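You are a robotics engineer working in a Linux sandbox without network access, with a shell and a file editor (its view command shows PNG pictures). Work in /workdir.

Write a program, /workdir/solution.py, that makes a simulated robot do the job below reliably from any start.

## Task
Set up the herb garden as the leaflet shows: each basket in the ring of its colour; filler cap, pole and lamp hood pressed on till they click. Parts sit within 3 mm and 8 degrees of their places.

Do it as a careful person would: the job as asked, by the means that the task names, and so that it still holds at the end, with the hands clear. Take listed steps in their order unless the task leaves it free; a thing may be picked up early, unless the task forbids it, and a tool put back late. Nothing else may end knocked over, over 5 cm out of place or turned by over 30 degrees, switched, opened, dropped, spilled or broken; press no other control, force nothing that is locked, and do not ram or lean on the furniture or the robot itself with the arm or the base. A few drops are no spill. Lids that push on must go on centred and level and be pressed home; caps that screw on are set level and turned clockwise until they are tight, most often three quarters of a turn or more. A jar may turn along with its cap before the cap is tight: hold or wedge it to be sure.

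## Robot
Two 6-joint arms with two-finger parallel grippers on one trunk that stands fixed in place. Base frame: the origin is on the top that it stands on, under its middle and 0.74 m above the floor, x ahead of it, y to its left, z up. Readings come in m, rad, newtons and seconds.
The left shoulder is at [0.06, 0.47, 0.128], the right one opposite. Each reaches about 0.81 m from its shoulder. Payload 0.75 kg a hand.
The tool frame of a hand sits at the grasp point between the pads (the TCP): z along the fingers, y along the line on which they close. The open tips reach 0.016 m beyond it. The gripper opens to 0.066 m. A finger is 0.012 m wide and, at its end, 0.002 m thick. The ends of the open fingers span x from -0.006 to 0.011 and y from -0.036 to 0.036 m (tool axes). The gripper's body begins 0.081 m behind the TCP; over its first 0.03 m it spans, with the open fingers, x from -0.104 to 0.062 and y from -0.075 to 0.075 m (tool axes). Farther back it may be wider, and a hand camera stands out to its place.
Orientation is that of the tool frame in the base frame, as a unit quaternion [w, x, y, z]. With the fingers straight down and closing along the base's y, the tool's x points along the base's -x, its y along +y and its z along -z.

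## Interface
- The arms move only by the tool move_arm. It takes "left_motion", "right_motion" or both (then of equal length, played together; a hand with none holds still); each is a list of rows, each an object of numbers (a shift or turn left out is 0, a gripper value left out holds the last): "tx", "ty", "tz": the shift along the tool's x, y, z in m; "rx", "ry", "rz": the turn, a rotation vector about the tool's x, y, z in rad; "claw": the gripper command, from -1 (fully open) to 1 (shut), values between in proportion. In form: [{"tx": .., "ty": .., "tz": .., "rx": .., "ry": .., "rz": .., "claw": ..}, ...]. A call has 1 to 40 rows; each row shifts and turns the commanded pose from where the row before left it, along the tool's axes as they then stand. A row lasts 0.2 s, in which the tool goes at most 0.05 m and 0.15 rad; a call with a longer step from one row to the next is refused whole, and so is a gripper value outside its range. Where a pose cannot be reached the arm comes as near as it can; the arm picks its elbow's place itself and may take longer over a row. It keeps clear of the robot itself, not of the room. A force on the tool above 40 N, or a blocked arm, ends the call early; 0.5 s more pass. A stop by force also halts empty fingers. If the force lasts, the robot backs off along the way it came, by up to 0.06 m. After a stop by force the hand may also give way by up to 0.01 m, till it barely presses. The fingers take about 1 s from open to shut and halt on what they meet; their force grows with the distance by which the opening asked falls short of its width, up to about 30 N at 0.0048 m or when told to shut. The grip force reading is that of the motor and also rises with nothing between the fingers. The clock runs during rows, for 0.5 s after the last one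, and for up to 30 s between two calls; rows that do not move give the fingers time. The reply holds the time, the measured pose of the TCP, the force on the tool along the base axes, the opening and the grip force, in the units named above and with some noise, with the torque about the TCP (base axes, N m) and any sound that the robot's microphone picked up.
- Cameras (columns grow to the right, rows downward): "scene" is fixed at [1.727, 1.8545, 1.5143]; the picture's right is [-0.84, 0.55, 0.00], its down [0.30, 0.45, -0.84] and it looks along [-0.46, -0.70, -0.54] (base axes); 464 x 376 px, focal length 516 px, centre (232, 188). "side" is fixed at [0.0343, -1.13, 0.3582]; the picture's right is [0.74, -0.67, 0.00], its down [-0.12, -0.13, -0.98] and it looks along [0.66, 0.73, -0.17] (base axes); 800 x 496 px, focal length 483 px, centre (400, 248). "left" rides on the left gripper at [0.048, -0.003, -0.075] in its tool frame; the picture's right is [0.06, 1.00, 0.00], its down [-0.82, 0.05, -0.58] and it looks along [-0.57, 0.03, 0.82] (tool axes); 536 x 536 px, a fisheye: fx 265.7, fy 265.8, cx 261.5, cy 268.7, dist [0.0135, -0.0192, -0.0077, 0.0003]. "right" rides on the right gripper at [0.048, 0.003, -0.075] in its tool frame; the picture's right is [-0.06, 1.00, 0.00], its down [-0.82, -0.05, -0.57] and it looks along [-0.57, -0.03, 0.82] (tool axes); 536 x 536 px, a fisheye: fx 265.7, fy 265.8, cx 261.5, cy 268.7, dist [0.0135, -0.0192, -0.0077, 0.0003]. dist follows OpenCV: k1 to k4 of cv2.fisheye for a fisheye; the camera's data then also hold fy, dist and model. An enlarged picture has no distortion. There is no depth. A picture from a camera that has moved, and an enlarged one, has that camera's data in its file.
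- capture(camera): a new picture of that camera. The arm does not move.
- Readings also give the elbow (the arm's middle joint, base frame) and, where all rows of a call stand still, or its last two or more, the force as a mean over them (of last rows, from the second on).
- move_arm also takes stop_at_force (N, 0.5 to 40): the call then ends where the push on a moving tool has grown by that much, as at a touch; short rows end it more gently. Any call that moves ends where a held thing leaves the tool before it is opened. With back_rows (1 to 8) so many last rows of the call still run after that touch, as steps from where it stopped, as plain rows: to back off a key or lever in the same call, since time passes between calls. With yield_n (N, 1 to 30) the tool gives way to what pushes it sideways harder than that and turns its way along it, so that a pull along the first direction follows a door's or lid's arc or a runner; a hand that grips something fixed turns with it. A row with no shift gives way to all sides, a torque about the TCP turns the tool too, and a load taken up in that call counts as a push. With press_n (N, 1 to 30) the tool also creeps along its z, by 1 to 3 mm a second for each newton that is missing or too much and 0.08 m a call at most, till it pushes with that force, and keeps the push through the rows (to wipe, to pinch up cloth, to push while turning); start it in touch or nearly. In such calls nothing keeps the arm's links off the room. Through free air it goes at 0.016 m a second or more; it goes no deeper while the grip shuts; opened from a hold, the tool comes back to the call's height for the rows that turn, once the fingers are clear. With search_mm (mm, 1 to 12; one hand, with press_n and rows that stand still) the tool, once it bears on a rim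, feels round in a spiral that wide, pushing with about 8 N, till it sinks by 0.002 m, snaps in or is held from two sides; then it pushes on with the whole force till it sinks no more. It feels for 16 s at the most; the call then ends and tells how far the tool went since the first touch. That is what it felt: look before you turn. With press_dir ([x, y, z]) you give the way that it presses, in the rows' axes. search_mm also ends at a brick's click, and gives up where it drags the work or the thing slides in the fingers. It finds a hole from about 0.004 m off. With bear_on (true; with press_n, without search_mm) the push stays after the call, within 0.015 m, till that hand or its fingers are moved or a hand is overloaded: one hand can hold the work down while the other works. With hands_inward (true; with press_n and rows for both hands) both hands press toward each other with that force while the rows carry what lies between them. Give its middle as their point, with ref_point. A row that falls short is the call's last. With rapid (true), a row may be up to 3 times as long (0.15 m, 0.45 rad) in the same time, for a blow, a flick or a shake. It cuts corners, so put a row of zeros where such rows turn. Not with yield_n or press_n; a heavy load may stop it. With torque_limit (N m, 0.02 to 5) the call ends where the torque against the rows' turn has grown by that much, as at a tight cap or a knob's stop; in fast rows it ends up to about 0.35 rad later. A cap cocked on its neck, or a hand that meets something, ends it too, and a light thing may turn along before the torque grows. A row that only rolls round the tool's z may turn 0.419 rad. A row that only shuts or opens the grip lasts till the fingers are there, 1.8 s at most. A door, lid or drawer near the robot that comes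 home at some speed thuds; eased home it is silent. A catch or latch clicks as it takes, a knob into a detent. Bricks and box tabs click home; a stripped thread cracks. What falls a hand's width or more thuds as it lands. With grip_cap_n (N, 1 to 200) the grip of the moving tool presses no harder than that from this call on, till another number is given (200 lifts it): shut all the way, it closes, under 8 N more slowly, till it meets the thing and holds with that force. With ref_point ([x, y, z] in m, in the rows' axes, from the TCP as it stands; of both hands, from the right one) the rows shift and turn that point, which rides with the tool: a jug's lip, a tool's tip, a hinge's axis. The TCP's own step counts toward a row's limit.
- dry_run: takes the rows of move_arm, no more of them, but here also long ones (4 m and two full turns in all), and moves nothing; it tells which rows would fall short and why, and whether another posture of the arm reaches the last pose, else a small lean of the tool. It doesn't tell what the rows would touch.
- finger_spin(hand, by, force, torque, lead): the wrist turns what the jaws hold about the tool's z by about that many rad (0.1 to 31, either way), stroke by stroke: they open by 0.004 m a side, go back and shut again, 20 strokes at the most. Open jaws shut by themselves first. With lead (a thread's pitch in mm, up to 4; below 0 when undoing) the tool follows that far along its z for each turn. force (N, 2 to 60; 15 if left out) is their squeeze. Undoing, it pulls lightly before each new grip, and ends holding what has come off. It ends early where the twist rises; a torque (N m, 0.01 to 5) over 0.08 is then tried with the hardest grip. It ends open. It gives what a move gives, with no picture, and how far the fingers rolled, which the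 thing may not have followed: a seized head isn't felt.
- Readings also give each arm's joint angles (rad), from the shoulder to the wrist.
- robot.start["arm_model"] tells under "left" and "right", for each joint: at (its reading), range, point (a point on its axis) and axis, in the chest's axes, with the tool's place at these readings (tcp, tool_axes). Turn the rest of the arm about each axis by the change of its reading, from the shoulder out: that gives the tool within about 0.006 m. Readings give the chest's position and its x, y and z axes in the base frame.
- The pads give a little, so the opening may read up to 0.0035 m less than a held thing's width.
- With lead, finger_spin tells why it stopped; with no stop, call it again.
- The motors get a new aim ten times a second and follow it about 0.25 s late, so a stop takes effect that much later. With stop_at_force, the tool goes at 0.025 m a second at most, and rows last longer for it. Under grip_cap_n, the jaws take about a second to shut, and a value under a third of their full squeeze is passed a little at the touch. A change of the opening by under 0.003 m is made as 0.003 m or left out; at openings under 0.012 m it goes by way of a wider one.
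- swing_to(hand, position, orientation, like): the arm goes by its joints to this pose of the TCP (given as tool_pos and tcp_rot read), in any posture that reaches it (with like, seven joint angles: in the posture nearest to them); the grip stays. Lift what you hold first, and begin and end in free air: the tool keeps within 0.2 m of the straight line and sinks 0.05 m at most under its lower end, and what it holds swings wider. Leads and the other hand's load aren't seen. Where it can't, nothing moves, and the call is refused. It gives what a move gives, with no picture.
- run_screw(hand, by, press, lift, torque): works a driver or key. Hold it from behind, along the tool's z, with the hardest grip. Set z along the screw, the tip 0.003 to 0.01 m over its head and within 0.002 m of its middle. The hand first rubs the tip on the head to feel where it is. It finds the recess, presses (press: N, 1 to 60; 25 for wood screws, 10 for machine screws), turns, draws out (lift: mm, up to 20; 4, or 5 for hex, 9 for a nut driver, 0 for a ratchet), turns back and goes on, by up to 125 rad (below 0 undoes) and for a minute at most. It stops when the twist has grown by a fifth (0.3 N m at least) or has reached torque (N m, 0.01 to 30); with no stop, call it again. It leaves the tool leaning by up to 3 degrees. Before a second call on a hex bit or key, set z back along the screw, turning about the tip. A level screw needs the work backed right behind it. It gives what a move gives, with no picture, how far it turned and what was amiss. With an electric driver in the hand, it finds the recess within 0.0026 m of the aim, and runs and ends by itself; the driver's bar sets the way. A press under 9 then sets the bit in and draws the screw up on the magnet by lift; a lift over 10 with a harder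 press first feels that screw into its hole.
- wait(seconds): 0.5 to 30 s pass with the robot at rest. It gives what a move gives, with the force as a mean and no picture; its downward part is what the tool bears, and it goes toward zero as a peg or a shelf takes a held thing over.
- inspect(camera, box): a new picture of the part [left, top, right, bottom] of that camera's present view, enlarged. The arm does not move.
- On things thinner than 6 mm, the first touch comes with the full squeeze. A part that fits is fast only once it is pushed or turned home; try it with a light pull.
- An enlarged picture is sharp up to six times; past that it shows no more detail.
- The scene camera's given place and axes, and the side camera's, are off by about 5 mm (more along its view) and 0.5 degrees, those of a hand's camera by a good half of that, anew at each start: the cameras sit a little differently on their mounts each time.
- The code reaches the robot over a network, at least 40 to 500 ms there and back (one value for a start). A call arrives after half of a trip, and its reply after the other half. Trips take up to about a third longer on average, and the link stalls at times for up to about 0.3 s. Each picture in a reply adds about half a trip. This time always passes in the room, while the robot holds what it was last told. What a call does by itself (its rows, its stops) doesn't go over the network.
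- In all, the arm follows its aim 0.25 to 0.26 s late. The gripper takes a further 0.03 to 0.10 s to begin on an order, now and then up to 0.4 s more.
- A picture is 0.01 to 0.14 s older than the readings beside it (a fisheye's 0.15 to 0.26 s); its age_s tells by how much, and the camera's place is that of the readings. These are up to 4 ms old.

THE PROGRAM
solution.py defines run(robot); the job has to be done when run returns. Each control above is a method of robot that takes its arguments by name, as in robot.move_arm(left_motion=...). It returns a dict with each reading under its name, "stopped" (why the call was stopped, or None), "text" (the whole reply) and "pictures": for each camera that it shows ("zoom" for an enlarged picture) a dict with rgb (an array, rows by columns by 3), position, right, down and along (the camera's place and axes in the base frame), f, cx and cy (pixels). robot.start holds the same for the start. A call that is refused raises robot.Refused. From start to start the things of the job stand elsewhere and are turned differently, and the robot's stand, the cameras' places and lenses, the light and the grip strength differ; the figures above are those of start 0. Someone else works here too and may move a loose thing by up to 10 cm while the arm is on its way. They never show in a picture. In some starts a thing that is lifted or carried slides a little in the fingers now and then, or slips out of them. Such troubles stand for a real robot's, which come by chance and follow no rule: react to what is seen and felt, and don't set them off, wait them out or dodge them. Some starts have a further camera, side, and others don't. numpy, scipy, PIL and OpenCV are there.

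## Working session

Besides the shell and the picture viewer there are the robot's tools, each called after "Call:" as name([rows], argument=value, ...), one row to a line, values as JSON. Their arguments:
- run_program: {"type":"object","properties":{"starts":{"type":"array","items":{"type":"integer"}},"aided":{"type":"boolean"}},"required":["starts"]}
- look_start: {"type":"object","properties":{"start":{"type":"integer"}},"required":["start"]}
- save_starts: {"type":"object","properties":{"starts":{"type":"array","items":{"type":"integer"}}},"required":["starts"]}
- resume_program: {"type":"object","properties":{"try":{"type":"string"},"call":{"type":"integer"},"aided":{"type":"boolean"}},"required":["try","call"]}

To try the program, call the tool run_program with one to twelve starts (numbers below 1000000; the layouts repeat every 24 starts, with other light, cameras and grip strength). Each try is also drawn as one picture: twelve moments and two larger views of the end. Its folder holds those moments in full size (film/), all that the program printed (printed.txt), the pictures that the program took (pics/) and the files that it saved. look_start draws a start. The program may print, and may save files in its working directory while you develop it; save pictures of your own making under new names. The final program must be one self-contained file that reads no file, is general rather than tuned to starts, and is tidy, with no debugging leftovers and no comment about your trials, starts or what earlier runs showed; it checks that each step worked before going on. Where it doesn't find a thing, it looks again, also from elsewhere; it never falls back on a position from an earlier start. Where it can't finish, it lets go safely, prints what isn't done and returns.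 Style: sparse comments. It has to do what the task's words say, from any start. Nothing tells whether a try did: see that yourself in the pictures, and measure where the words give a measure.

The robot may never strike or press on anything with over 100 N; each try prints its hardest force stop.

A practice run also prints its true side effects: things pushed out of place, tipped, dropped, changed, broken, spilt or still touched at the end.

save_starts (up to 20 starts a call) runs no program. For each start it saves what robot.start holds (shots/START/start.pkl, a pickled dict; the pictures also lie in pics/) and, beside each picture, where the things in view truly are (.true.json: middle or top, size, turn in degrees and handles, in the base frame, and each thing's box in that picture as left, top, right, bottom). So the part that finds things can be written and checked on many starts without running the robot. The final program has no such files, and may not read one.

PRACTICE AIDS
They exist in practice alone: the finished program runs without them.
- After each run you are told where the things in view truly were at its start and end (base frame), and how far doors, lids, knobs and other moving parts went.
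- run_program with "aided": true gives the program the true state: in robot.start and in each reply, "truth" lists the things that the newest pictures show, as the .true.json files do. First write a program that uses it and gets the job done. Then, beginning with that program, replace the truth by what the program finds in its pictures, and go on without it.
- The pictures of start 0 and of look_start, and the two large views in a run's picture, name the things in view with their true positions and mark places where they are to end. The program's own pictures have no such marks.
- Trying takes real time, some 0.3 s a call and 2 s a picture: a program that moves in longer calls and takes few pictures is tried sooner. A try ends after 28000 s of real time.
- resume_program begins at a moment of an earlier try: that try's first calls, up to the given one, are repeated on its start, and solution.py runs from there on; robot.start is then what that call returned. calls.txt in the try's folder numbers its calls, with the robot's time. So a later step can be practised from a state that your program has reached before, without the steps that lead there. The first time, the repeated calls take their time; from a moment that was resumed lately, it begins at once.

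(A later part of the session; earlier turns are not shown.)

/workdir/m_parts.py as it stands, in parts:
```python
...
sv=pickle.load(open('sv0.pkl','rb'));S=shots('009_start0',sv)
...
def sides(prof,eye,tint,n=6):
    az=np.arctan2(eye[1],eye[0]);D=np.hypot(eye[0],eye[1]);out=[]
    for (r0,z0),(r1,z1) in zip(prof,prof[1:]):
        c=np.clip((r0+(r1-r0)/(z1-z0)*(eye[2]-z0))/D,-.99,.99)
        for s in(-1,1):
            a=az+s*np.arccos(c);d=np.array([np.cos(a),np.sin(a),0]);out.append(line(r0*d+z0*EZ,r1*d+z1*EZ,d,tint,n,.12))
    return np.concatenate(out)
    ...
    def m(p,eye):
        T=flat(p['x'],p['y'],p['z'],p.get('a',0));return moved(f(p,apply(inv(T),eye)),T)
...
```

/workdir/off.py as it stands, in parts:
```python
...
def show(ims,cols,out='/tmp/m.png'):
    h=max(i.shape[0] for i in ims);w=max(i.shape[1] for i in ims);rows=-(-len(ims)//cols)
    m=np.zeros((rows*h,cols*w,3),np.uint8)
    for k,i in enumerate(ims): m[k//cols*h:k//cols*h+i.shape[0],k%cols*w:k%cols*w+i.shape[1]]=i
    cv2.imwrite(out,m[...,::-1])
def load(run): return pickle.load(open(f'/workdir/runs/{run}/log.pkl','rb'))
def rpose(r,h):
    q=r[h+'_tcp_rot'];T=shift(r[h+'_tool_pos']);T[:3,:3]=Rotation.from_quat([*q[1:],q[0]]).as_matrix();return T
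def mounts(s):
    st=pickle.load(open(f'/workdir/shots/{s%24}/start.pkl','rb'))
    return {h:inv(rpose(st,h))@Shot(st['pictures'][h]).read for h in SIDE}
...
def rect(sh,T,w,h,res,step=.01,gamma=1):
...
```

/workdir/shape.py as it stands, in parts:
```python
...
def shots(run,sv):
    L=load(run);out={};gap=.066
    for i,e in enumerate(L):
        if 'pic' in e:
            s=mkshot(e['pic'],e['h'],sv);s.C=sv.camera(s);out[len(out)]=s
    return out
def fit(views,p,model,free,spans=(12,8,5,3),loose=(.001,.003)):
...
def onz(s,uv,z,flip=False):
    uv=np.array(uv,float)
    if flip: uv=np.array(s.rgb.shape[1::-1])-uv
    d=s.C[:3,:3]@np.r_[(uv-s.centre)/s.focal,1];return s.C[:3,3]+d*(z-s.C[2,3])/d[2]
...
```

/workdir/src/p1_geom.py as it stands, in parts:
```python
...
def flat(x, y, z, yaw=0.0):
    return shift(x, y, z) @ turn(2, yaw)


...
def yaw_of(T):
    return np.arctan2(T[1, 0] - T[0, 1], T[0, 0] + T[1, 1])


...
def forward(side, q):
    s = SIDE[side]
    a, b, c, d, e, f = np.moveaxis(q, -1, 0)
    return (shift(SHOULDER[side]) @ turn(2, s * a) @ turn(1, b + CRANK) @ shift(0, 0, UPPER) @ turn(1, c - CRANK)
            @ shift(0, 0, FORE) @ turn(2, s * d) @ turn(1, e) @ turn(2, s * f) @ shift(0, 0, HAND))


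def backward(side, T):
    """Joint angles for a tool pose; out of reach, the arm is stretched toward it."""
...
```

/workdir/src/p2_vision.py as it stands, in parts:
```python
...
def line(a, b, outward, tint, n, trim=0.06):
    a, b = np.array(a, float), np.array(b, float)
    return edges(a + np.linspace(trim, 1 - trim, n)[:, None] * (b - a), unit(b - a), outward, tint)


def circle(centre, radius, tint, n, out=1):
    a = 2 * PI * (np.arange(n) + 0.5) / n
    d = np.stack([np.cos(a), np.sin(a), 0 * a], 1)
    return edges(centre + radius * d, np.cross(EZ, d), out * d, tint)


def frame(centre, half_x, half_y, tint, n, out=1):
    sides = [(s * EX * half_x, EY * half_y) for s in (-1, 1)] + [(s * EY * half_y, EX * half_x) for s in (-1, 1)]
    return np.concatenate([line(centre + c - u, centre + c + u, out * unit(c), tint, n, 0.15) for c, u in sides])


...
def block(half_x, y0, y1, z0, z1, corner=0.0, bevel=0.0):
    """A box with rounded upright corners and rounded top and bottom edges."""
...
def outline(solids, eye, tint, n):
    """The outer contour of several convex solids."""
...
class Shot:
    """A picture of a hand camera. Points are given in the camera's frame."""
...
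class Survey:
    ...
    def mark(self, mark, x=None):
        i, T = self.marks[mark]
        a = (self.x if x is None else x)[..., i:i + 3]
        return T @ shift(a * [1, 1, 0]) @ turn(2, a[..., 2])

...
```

View /tmp/m.png

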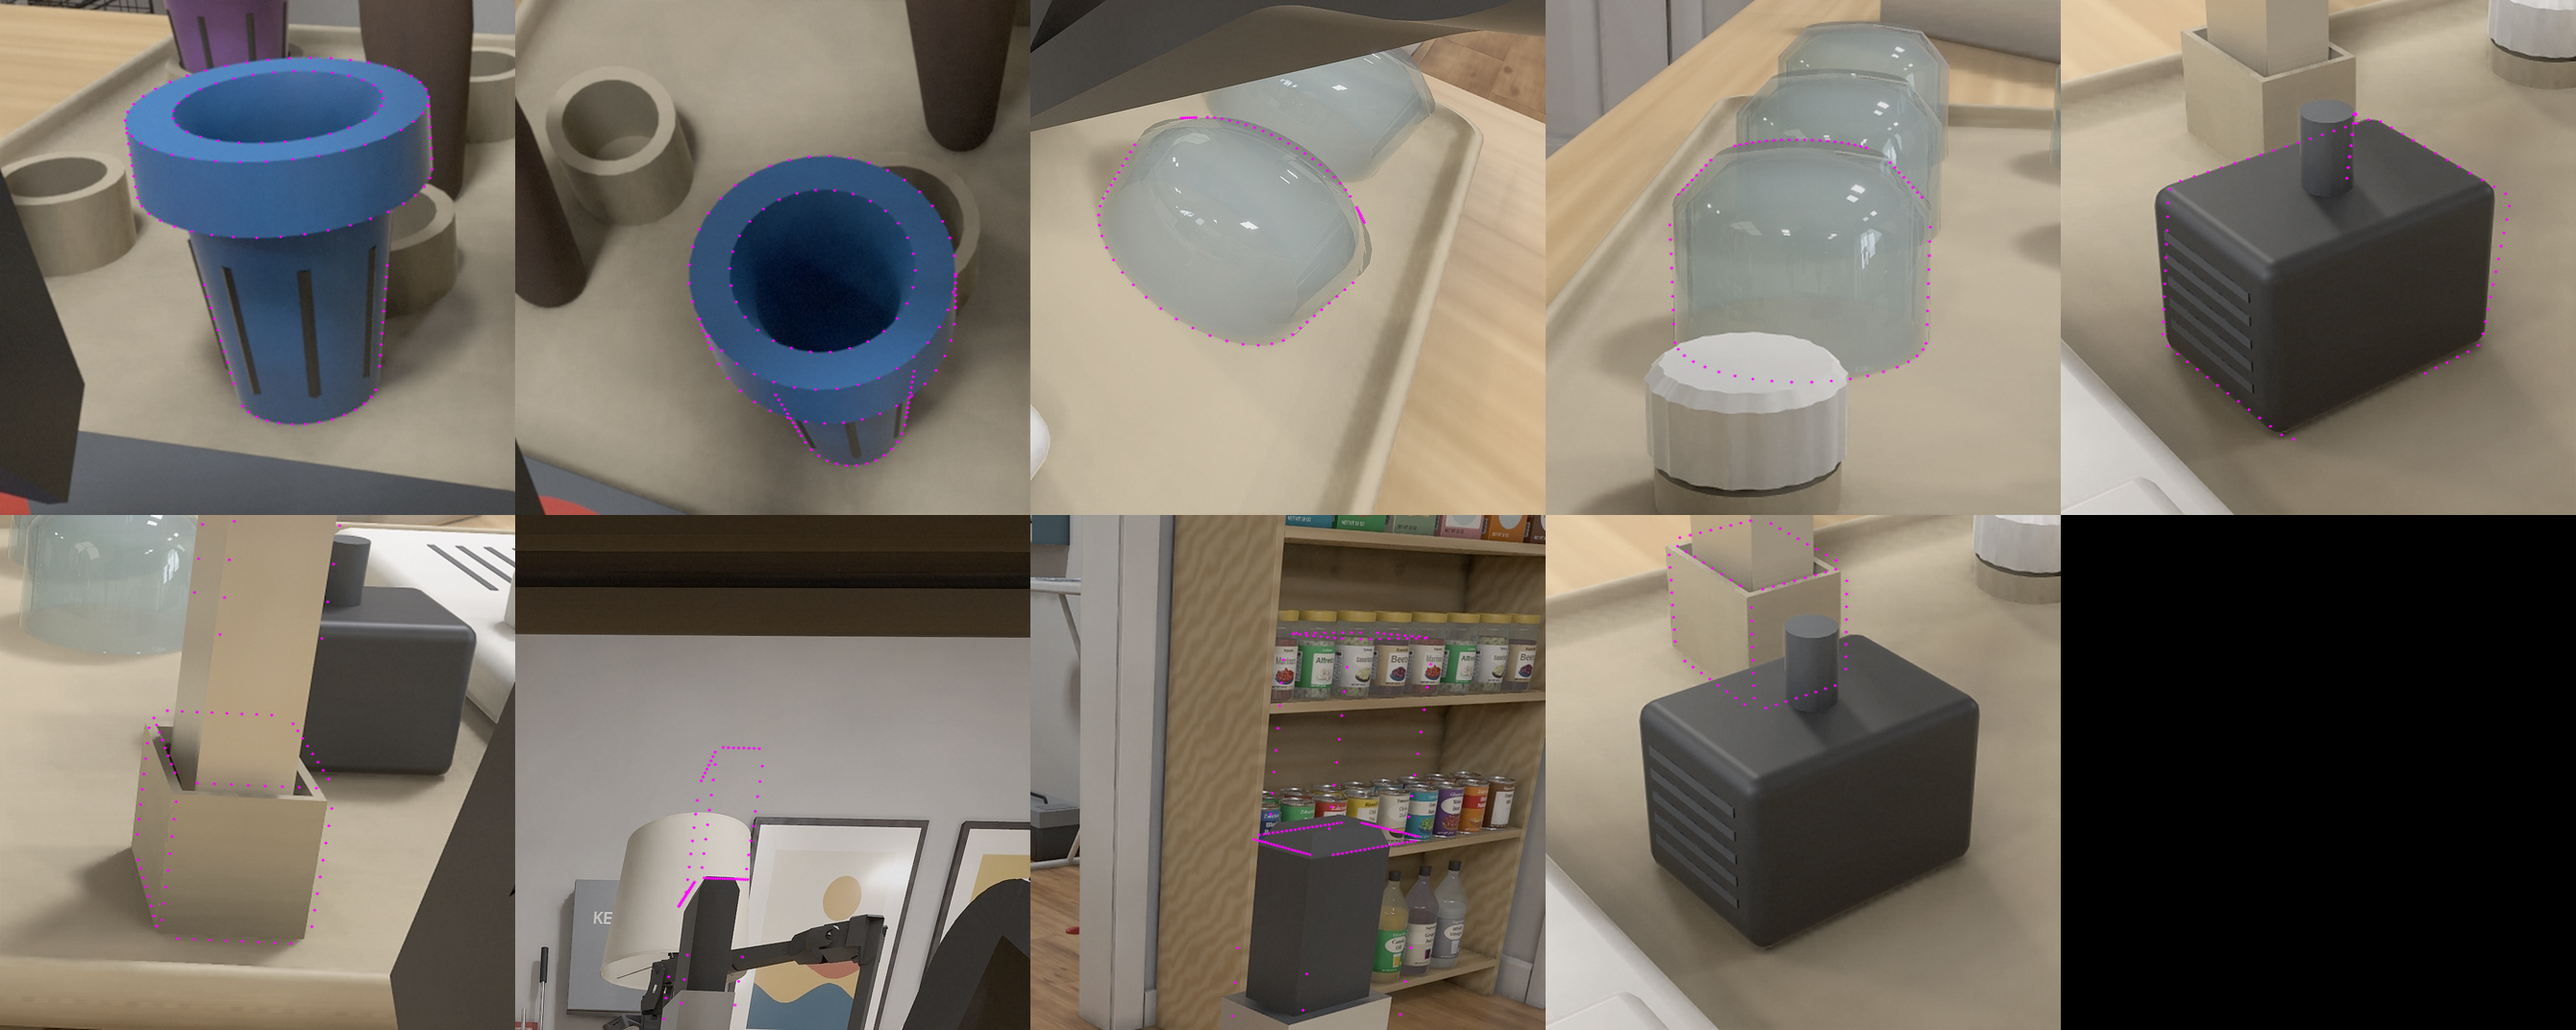

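```bash
cd /workdir && cat >> m_parts.py <<'E'
def boxe(x0,x1,y0,y1,z0,z1,eye,n=8,bottom=True,top=True,vis=None):
    vis=eye if vis is None else vis
    c=np.array([(x0+x1)/2,(y0+y1)/2,(z0+z1)/2]);h=np.array([x1-x0,y1-y0,z1-z0])/2;out=[]
    for ax in range(3):
        i,j=(ax+1)%3,(ax+2)%3
        for a in(-1,1):
            for b in(-1,1):
                E=np.eye(3);m=c+a*h[i]*E[i]+b*h[j]*E[j]
                if not bottom and ax!=2 and m[2]<c[2]: continue
                if not top and ax!=2 and m[2]>c[2]: continue
                v=vis-c
                if v[i]*a>0 or v[j]*b>0: out.append(line(m-h[ax]*E[ax],m+h[ax]*E[ax],a*E[i]+b*E[j],ANY,n,.12))
    return np.concatenate(out)
E
cat > /tmp/a.py <<'E'
import sys;sys.path.insert(0,'/workdir')
from m_parts import *
ims=[]
@put
def pump(p,eye):
    e=outline([block(.022,-.016,.016,0,p['h'],.0025,.0025)],eye,-BRIGHT,80);e=e[np.minimum(np.arange(80),len(e)-1)]
    return np.concatenate([e,circle((0,0,.042),p['r'],ANY,20),sides([(p['r'],p['h']),(p['r'],.042)],eye,ANY)])
Q=onz(S[16],np.array((248,104))*k,.046,True);print(Q)
p,i=fit([S[16]],dict(x=Q[0],y=Q[1],z=.004,a=.07,h=.028,r=.004),pump,'x y z a r h'.split(),(20,12,8,5,3),(.0001,.0003))
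ims+=i
@put
def pole(p,eye):
    return np.concatenate([boxe(-p['px'],p['px'],-p['py'],p['py'],.03,p['ph'],eye,30,False),boxe(-p['tx'],p['tx'],-p['ty'],p['ty'],p['ph'],p['th']-.003,eye,8,False,False),frame(EZ*p['th'],p['tx']-p['c'],p['ty']-p['c'],ANY,5)])
p0=dict(x=.5295,y=.523,z=.004,a=.035,px=.007,py=.011,ph=.136,tx=.005,ty=.009,th=.16,c=.002)
V=[S[2],S[3],S[10],S[16],S[0],S[9]]
p,i=fit(V,p0,pole,'x y a px py ph tx ty th'.split(),(12,8,5,3));ims+=i
show(ims,4)
E
python3 /tmp/a.py; ls runs/005*/pics runs/006*/pics | tr '\n' ' '
```

```text
[0.50081694 0.45922572 0.046     ]
{'x': 0.5003, 'y': 0.4585, 'z': 0.0045, 'a': 0.0856, 'h': 0.0298, 'r': 0.004} med 0.35 114
[[ 0. -0. -0.  0. -0. -0.]]
runs/005_start0/pics: 000_left.json 000_left.png 000_right.json 000_right.png 000_scene.json 000_scene.png 000_side.json 000_side.png 002_left.json 002_left.png 003_zoom.json 003_zoom.png 004_zoom.json 004_zoom.png 007_left.json 007_left.png 008_zoom.json 008_zoom.png 009_zoom.json 009_zoom.png 013_left.json 013_left.png 014_zoom.json 014_zoom.png 016_left.json 016_left.png 017_zoom.json 017_zoom.png  runs/006_start0/pics: 000_left.json 000_left.png 000_right.json 000_right.png 000_scene.json 000_scene.png 000_side.json 000_side.png 002_zoom.json 002_zoom.png 003_zoom.json 003_zoom.png 004_zoom.json 004_zoom.png 005_zoom.json 005_zoom.png 006_zoom.json 006_zoom.png 009_left.json 009_left.png 010_zoom.json 010_zoom.png 011_zoom.json 011_zoom.png 012_zoom.json 012_zoom.png 017_left.json 017_left.png 019_zoom.json 019_zoom.png 020_zoom.json 020_zoom.png 021_zoom.json 021_zoom.png 022_zoom.json 022_zoom.png 026_right.json 026_right.png 027_zoom.json 027_zoom.png 028_zoom.json 028_zoom.png 029_zoom.json 029_zoom.png 030_zoom.json 030_zoom.png 031_zoom.json 031_zoom.png 032_zoom.json 032_zoom.png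 Traceback (most recent call last):
  File "/tmp/a.py", line 16, in <module>
    p,i=fit(V,p0,pole,'x y a px py ph tx ty th'.split(),(12,8,5,3));ims+=i
        ~~~^^^^^^^^^^^^^^^^^^^^^^^^^^^^^^^^^^^^^^^^^^^^^^^^^^^^^^^^
  File "/workdir/shape.py", line 16, in fit
    f,n,ok=s.measure(T,e[m],span);idx=np.where(m)[0][ok];obs.append((eye,idx,f[ok],n[ok],len(e)))
           ~~~~~~~~~^^^^^^^^^^^^^
  File "/workdir/lib.py", line 250, in measure
    s = sum(self.sample(at + a * along[:, None]) for a in (-1.5, -0.5, 0.5, 1.5)) / 4
        ~~~^^^^^^^^^^^^^^^^^^^^^^^^^^^^^^^^^^^^^^^^^^^^^^^^^^^^^^^^^^^^^^^^^^^^^^
  File "/workdir/lib.py", line 250, in <genexpr>
    s = sum(self.sample(at + a * along[:, None]) for a in (-1.5, -0.5, 0.5, 1.5)) / 4
            ~~~~~~~~~~~^^^^^^^^^^^^^^^^^^^^^^^^^
  File "/workdir/lib.py", line 230, in sample
    return np.concatenate(parts).reshape(uv.shape[:-1] + (3,))
           ~~~~~~~~~~~~~~^^^^^^^
ValueError: need at least one array to concatenate
```

View /tmp/m.png

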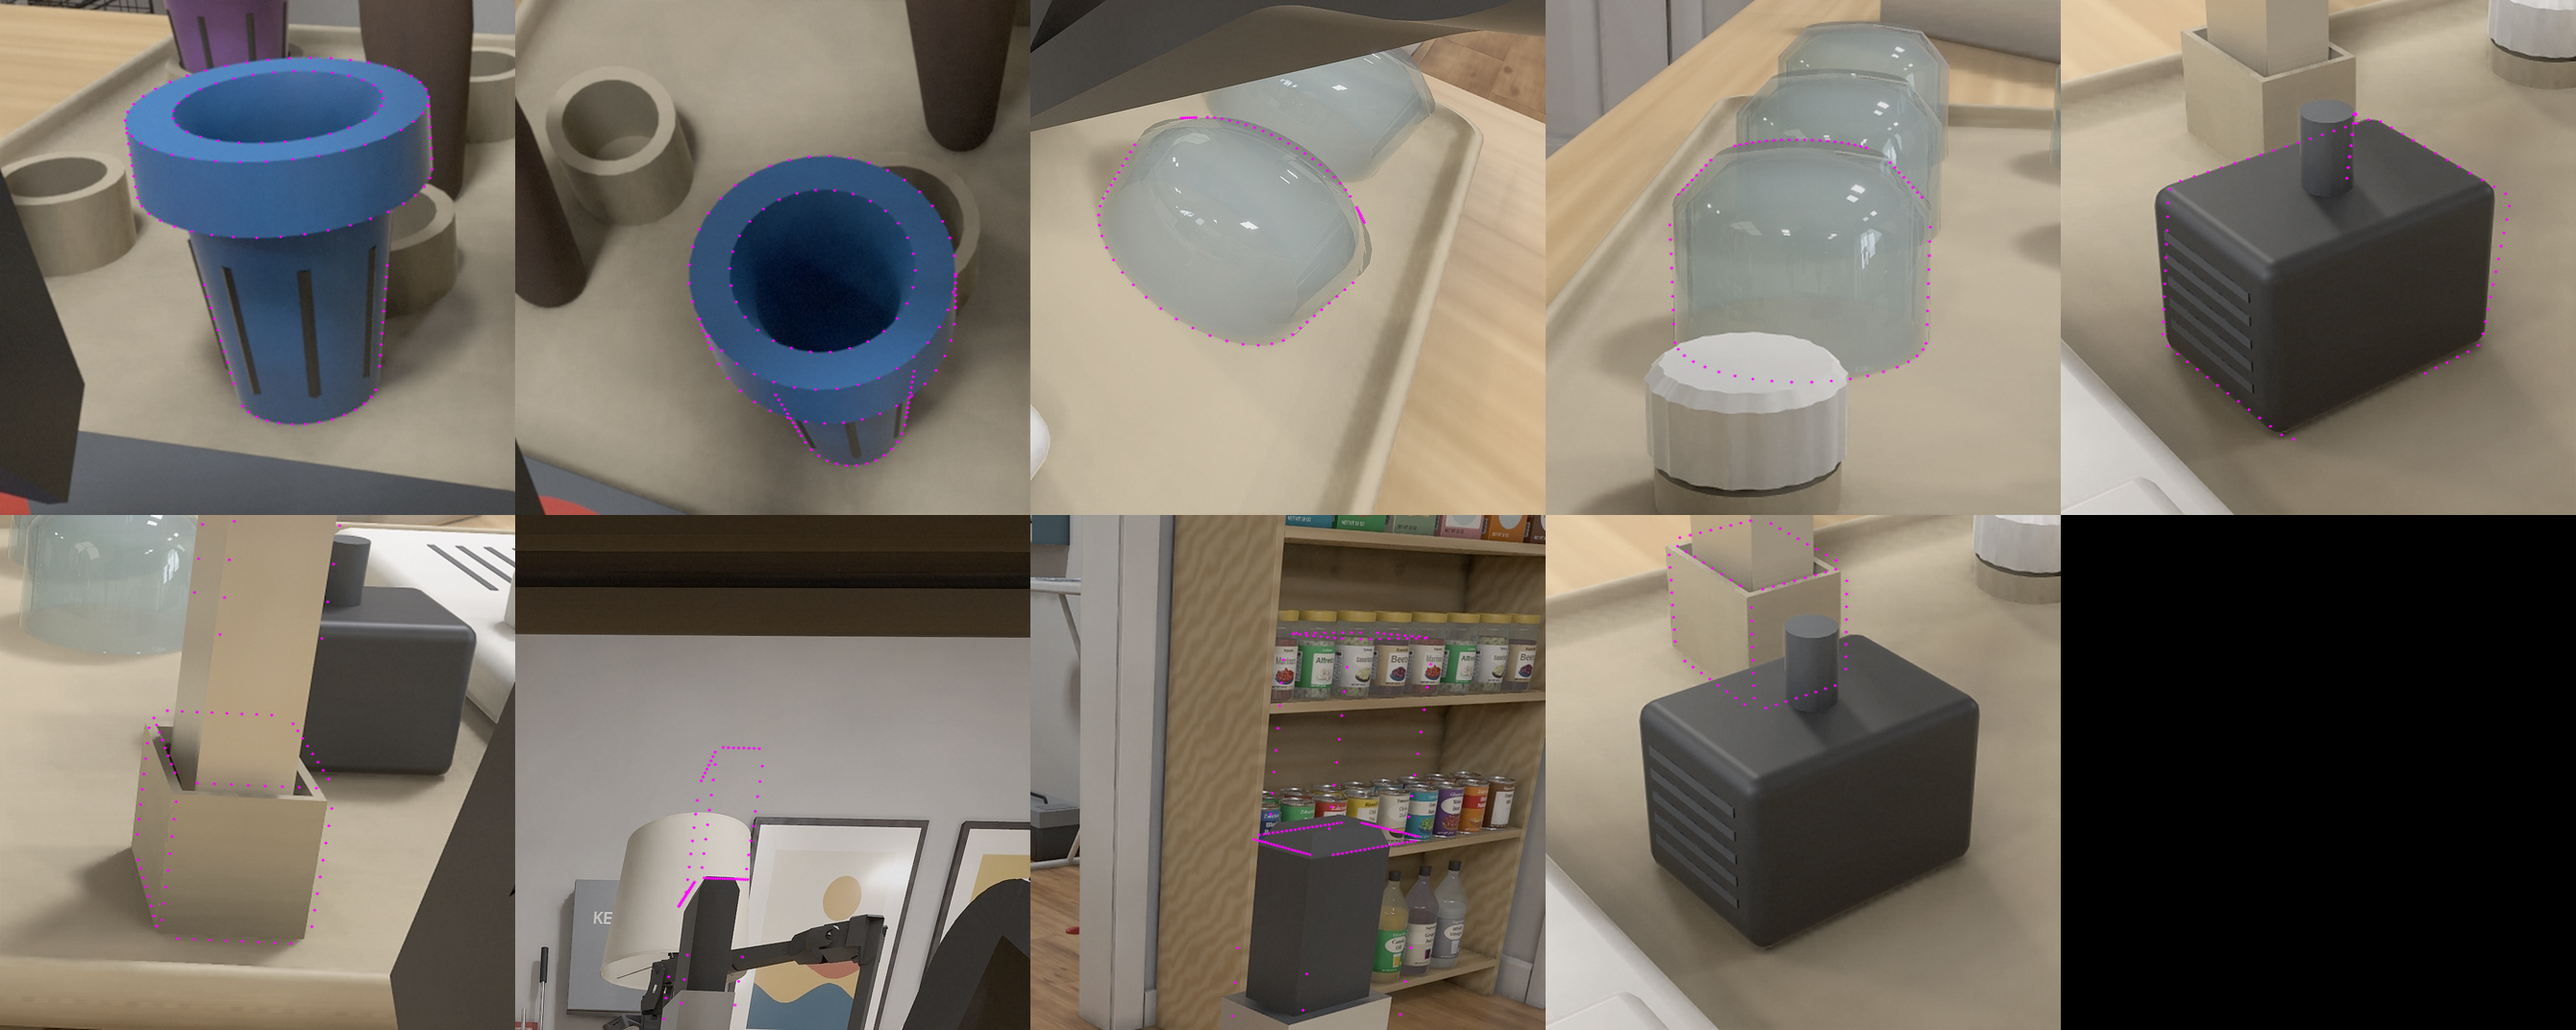

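```bash
cd /workdir && cat > /tmp/a.py <<'E'
import sys;sys.path.insert(0,'/workdir')
from m_parts import *
ims=[]
@put
def pole(p,eye):
    return np.concatenate([boxe(-p['px'],p['px'],-p['py'],p['py'],.03,p['ph'],eye,30,False),boxe(-p['tx'],p['tx'],-p['ty'],p['ty'],p['ph'],p['th']-.003,eye,8,False,False),frame(EZ*p['th'],p['tx']-p['c'],p['ty']-p['c'],ANY,5)])
p0=dict(x=.5295,y=.523,z=.004,a=.035,px=.007,py=.011,ph=.136,tx=.005,ty=.009,th=.16,c=.002)
V=[S[2],S[3],S[10],S[0],S[9]]
for s in V: s.blockers=[]
p,i=fit(V,p0,pole,'x y a px py ph tx ty th'.split(),(12,8,5,3));ims+=i
S8=shots('008_start0',sv)
c=[(norm(s.C[:2,3]-[.37,.39]),n) for n,s in S8.items() if s.side=='left' and s.dist is not None];c.sort();print(c[:5])
for _,n in c[:3]:
    s=S8[n];print(s.C[:3,3]);ims.append(rect(s,inv(s.C)@flat(.4,.41,.02,np.radians(92)),.268,.268,.0005))
show(ims,4)
E
python3 /tmp/a.py
```

```text
{'x': 0.5299, 'y': 0.5246, 'z': 0.004, 'a': 0.0374, 'px': 0.007, 'py': 0.0109, 'ph': 0.137, 'tx': 0.005, 'ty': 0.008, 'th': 0.1621, 'c': 0.002} med 0.18 682
[[-0.2  0.1  0.3 -0.  -0.6 -0. ]
 [ 0.1 -0.  -0.6 -0.5  0.   0.2]
 [-0.1 -0.1  0.  -0.2 -0.4 -2.1]
 [ 0.   0.1 -0.3  0.4  0.1  0.5]
 [-0.1 -0.   0.4 -0.1 -0.6 -4. ]]
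[(np.float64(0.05600348243190044), 51), (np.float64(0.07297763135957909), 53), (np.float64(0.0848280712081513), 55), (np.float64(0.09982259883299972), 57), (np.float64(0.10188036606700619), 61)]
[0.3141331  0.39390884 0.27163018]
[0.34896301 0.32012025 0.24132129]
[0.28539361 0.38387139 0.19731784]
```

View /tmp/m.png

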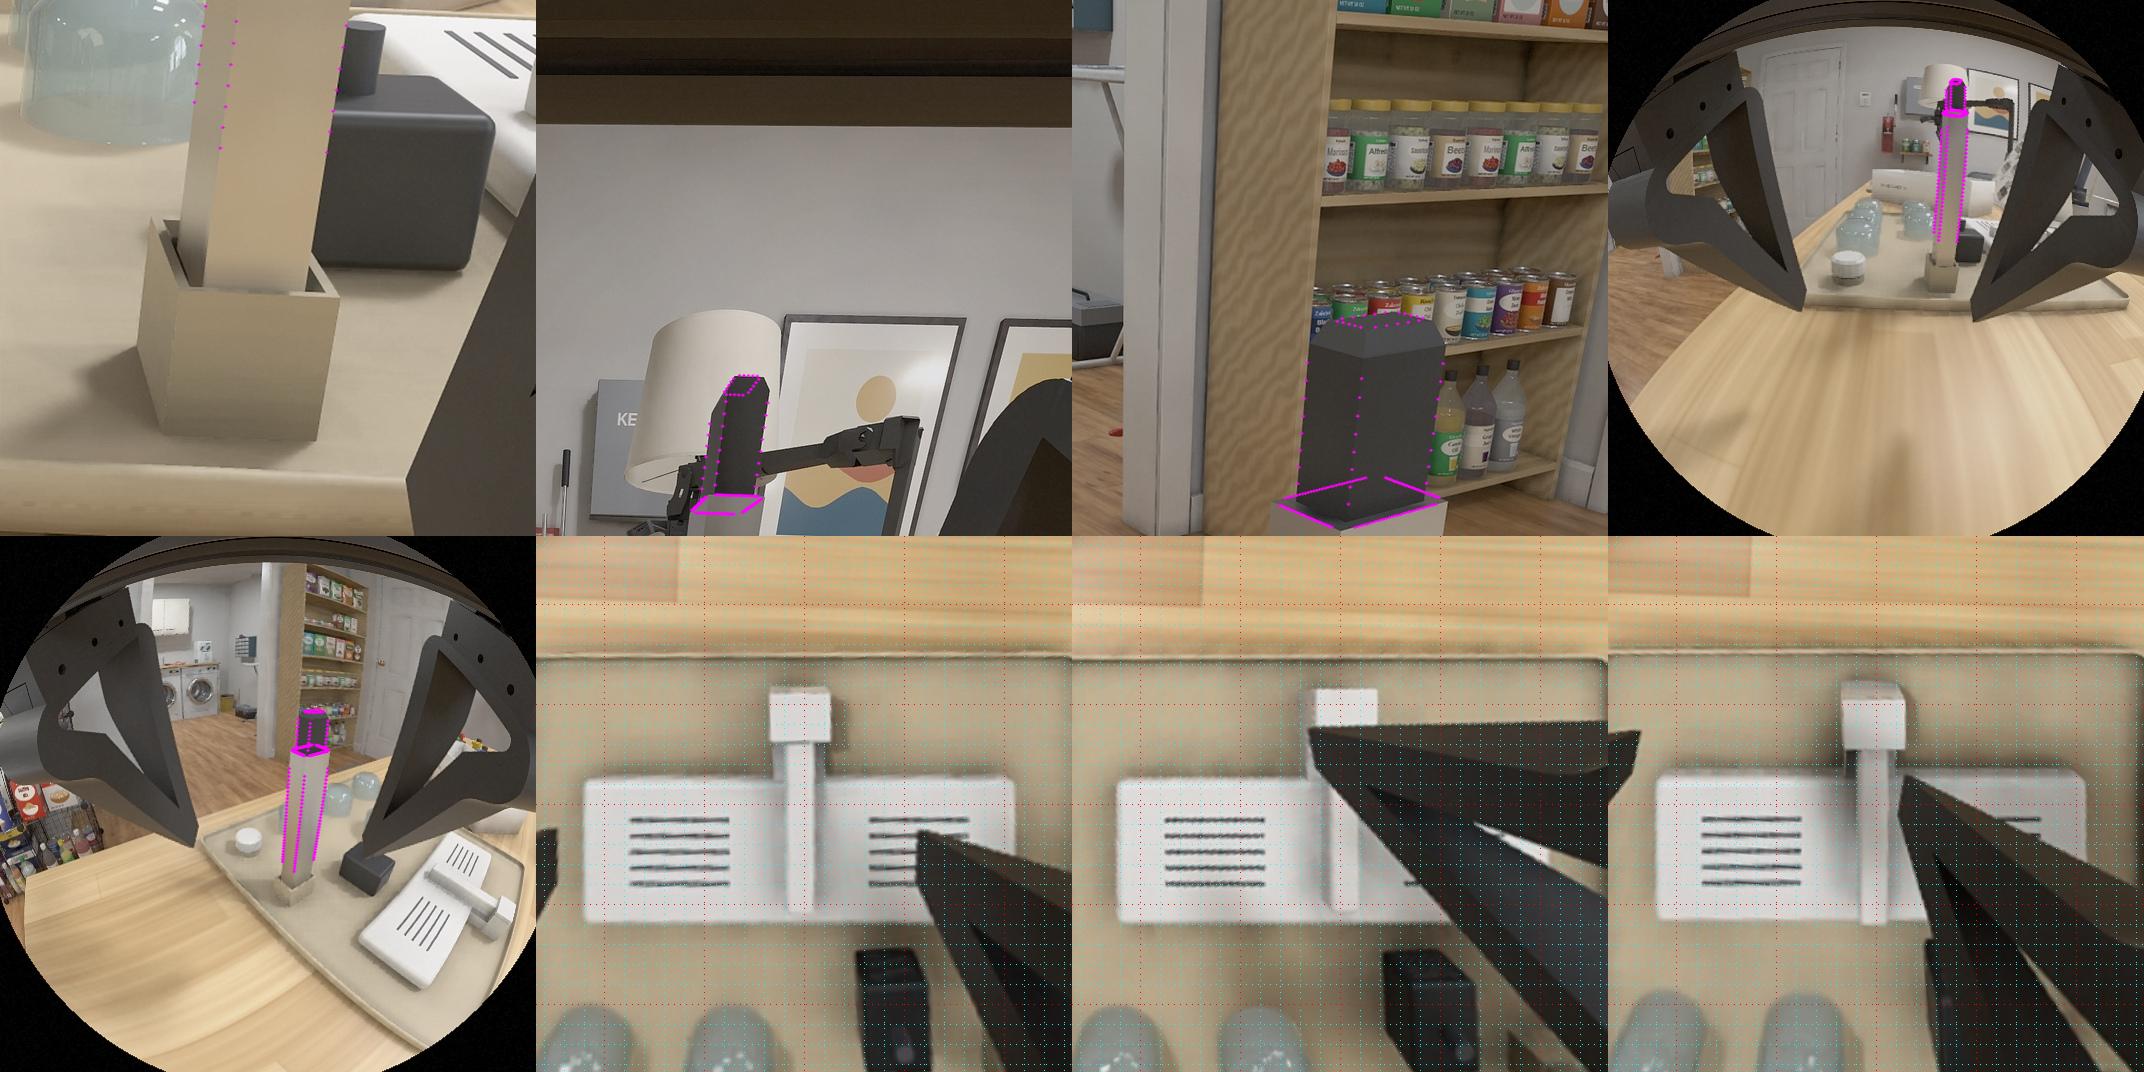

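```bash
cd /workdir && cat > /tmp/a.py <<'E'
import sys;sys.path.insert(0,'/workdir')
from m_parts import *
ims=[]
def fix(e,n): return e[np.minimum(np.arange(n),len(e)-1)]
@put
def hood(p,eye):
    e=[boxe(-p['bx'],p['bx'],-p['by'],p['by'],0,p['bh'],eye,8)]
    for s in(-1,1):
        for j in range(-2,3):
            y=p['cy']+j*p['sp']
            for t in(-1,1): e.append(line((s*p['s0'],y+t*p['sw'],p['ph']),(s*p['s1'],y+t*p['sw'],p['ph']),(0,t,0),-BRIGHT,4))
            e.append(line((s*p['s0'],y-1e-4,p['ph']),(s*p['s0'],y+1e-4,p['ph']),(-s,0,0),-BRIGHT,1));e.append(line((s*p['s1'],y-1e-4,p['ph']),(s*p['s1'],y+1e-4,p['ph']),(s,0,0),-BRIGHT,1))
    e.append(fix(outline([block(p['px'],p['cy']-p['py'],p['cy']+p['py'],0,p['ph'],.004,.003)],eye,PALE,100),100))
    e.append(frame(np.array([0,(p['r0']+p['r1'])/2,p['rh']]),p['rx'],(p['r1']-p['r0'])/2,ANY,8))
    return np.concatenate(e)
p0=dict(x=.3575,y=.4055,z=.004,a=np.radians(92),bx=.0145,by=.0125,bh=.029,cy=-.067,sp=.008,sw=.001,s0=.035,s1=.085,ph=.014,px=.1075,py=.035,r0=-.095,r1=-.014,rh=.027,rx=.006)
S8=shots('008_start0',sv)
V=[S[7],S[8],S[13],S[14],S[9],S[15],S8[51],S8[55]]
p,i=fit(V,p0,hood,'x y a bx by bh cy s0 s1 ph px py r0 rh rx'.split(),(8,5,4,3,2));ims+=i
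show(ims,4)
E
python3 /tmp/a.py
```

```text
{'x': 0.3547, 'y': 0.4059, 'z': 0.004, 'a': 1.6062, 'bx': 0.0146, 'by': 0.0117, 'bh': 0.0297, 'cy': -0.0702, 'sp': 0.008, 'sw': 0.001, 's0': 0.0349, 's1': 0.0852, 'ph': 0.0142, 'px': 0.1094, 'py': 0.0364, 'r0': -0.0942, 'r1': -0.014, 'rh': 0.0274, 'rx': 0.0062} med 0.37 1604
[[-0.6 -2.3  0.6 -7.6 -0.1  2.3]
 [ 0.1 -1.7 -1.5 -5.5 -3.3 -0.4]
 [-0.4 -0.7 -0.1  0.3  1.9 -3. ]
 [-0.  -0.9  0.3 -1.2 -1.7 -2. ]
 [ 0.2 -0.2  0.2 -0.6 -0.4 -0.4]
 [-0.9 -0.   1.7  2.6  0.1  1.6]
 [-0.  -0.   0.1  1.4 -0.3  0.1]
 [ 0.  -0.1 -0.   1.3 -0.8 -1.2]]
```

View /tmp/m.png

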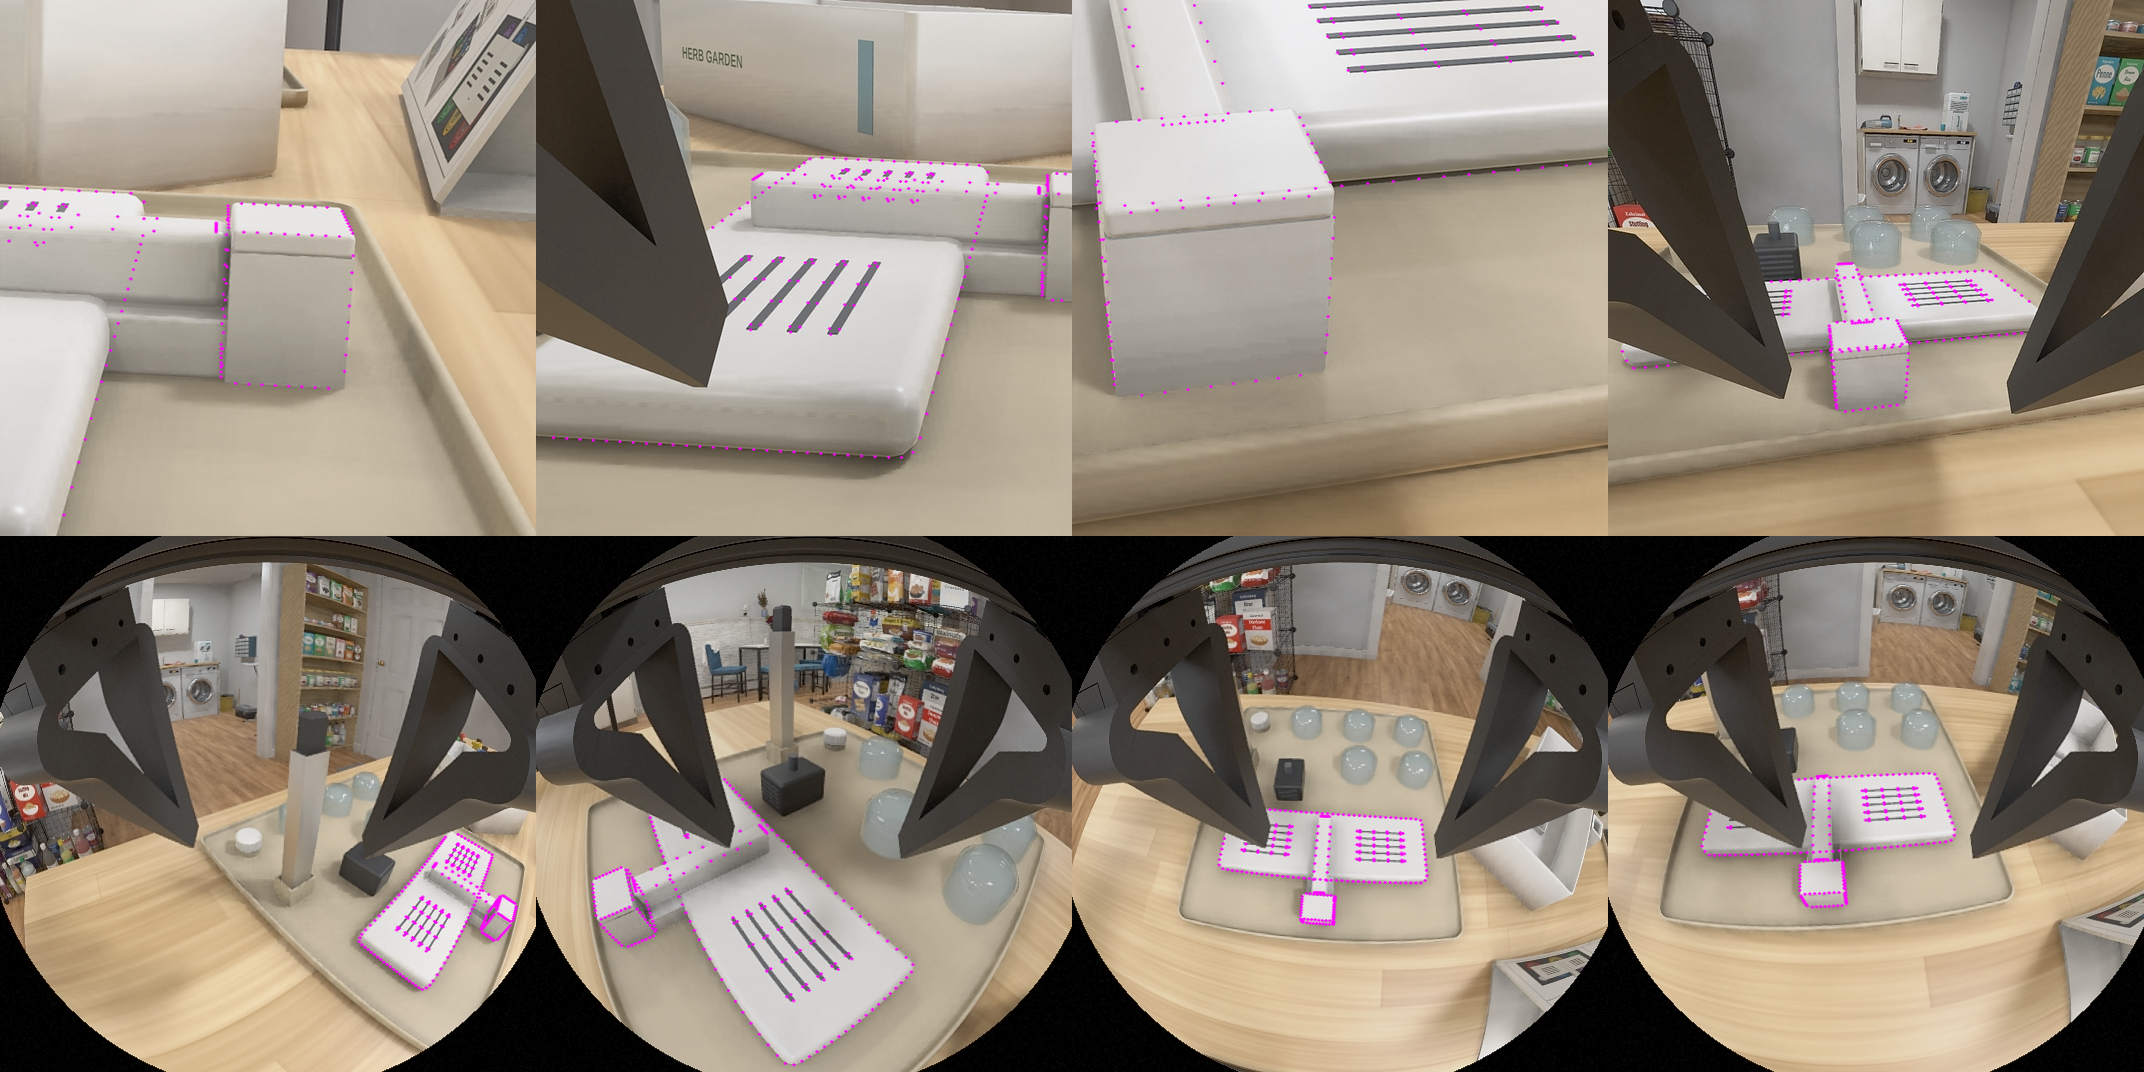

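```bash
cd /workdir
cat > /tmp/a.py <<'E'
import sys;sys.path.insert(0,'/workdir')
from m_parts import *
@put
def handle(p,eye): return boxe(-p['hx'],p['hx'],p['y0'],p['y1'],0,.016,eye,8)
D=sv.mark(0);S8=shots('008_start0',sv)
V=[S[26]]+[S8[n] for n in range(1,44,6) if S8[n].side=='right']
p,i=fit(V,dict(x=D[0,3],y=D[1,3],z=.016,a=yaw_of(D),hx=.005,y0=.012,y1=.054),handle,'hx y0 y1'.split(),(10,8,5,3));show(i[:4],4)
L=load('008_start0');M=mounts(0)
print(L[1]['r'].keys());print(L[0]['r']['text'])
for h in SIDE:
  rows=[]
  for e in L:
    if e['kind']=='cap' and e['h']==h:
        r=e['read'];qp=backward(h,Shot(e['pic']).read@inv(M[h]));qt=backward(h,rpose(r,h));qj=np.array(r[h+'_joint angles'])[[0,1,3,4,5,6]]
        rows.append(np.r_[qp-qj,qt-qj,(forward(h,qp)-rpose(r,h))[:3,3],(forward(h,qj)-rpose(r,h))[:3,3]]*1e3)
  rows=np.array(rows);print(h,rows.mean(0).round(2));print(rows.std(0).round(2))
print(e['read'][h+'_tool_pos'],e['read'][h+'_tcp_rot'],e['read'][h+'_joint angles'],L[2]['pic']['position'] if 'pic' in L[2] else '',[x['pic']['right'] for x in L if 'pic' in x][0])
E
python3 /tmp/a.py
```

```text
{'x': 0.4228, 'y': -0.2383, 'z': 0.016, 'a': 1.6338, 'hx': 0.0029, 'y0': 0.0129, 'y1': 0.0495} med 0.47 403
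[[ 1.2  0.7 17.8 -0.6  1.1  0.9]
 [-0.2 -0.   0.   0.1 -0.1 -0.1]
 [-0.2  0.2 -0.  -0.3 -0.3 -0.1]
 [-0.   0.3 -0.3 -0.1  0.3  0. ]
 [-0.2  0.3 -0.6 -0.   0.2  0. ]
 [ 0.2  0.5 -0.2 -0.4  0.3  0.2]]
dict_keys(['stopped', 'text', 'clock', 'left_tool_pos', 'left_tcp_rot', 'left_contact_force', 'left_moment', 'left_finger_gap', 'left_grasp_force', 'left_joint angles', 'left_elbow', 'right_tool_pos', 'right_tcp_rot', 'right_contact_force', 'right_moment', 'right_finger_gap', 'right_grasp_force', 'right_joint angles', 'right_elbow', 'chest position', 'chest axes', 'truth'])
clock: 1.9
left_tool_pos: [0.3129, 0.1644, 0.2596]
left_tcp_rot: [-0.008, 0.003, 1.0, 0.008]
left_contact_force: [-0.9, 2.0, -2.4]
left_moment: [-0.03, -0.07, 0.03]
left_finger_gap: 0.0659
left_grasp_force: 0.1
left_joint angles: [0.88, 0.152, 0.0, 1.272, 0.002, 1.74, 0.873]
left_elbow: [0.1269, 0.39, 0.4159]
right_tool_pos: [0.3612, -0.4011, 0.1936]
right_tcp_rot: [-0.011, 0.001, 1.0, 0.0]
right_contact_force: [5.8, 1.7, 1.1]
right_moment: [0.04, 0.05, 0.07]
right_finger_gap: 0.0659
right_grasp_force: 0.1
right_joint angles: [0.222, -0.143, 0.0, 1.848, 0.005, 1.459, 0.222]
right_elbow: [0.0759, -0.4659, 0.4331]
chest position: [0.0001, -0.0002, 0.128]
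chest axes: [[1.0, 0.0, 0.0], [0.0, 1.0, 0.0], [0.0, 0.0, 1.0]]
left [ 1.92  2.32 -5.9  -2.49  2.9   2.68  0.07 -0.3   0.41 -0.05 -0.78  0.47  0.18 -0.69  0.51 -0.07  0.03 -0.04]
[1.4  3.48 5.79 2.22 2.94 2.78 0.95 0.84 1.24 1.29 1.1  1.33 0.58 0.6  0.21 0.27 0.26 0.37]
right [ 1.31 -2.1   2.44 -1.86 -2.33  2.82 -0.01 -0.54  0.74  0.33 -0.96  0.55 -0.31  0.02  0.14  0.04 -0.04  0.  ]
[0.82 1.47 1.83 1.38 1.83 1.6  0.74 0.81 1.01 1.39 1.04 1.43 0.47 0.33 0.16 0.25 0.29 0.34]
[0.3586, -0.4997, 0.1947] [-0.007, -0.001, 1.0, 0.003] [-0.101, -0.178, 0.0, 1.88, 0.003, 1.454, -0.105]  [-0.3278  0.9444  0.026 ]
```

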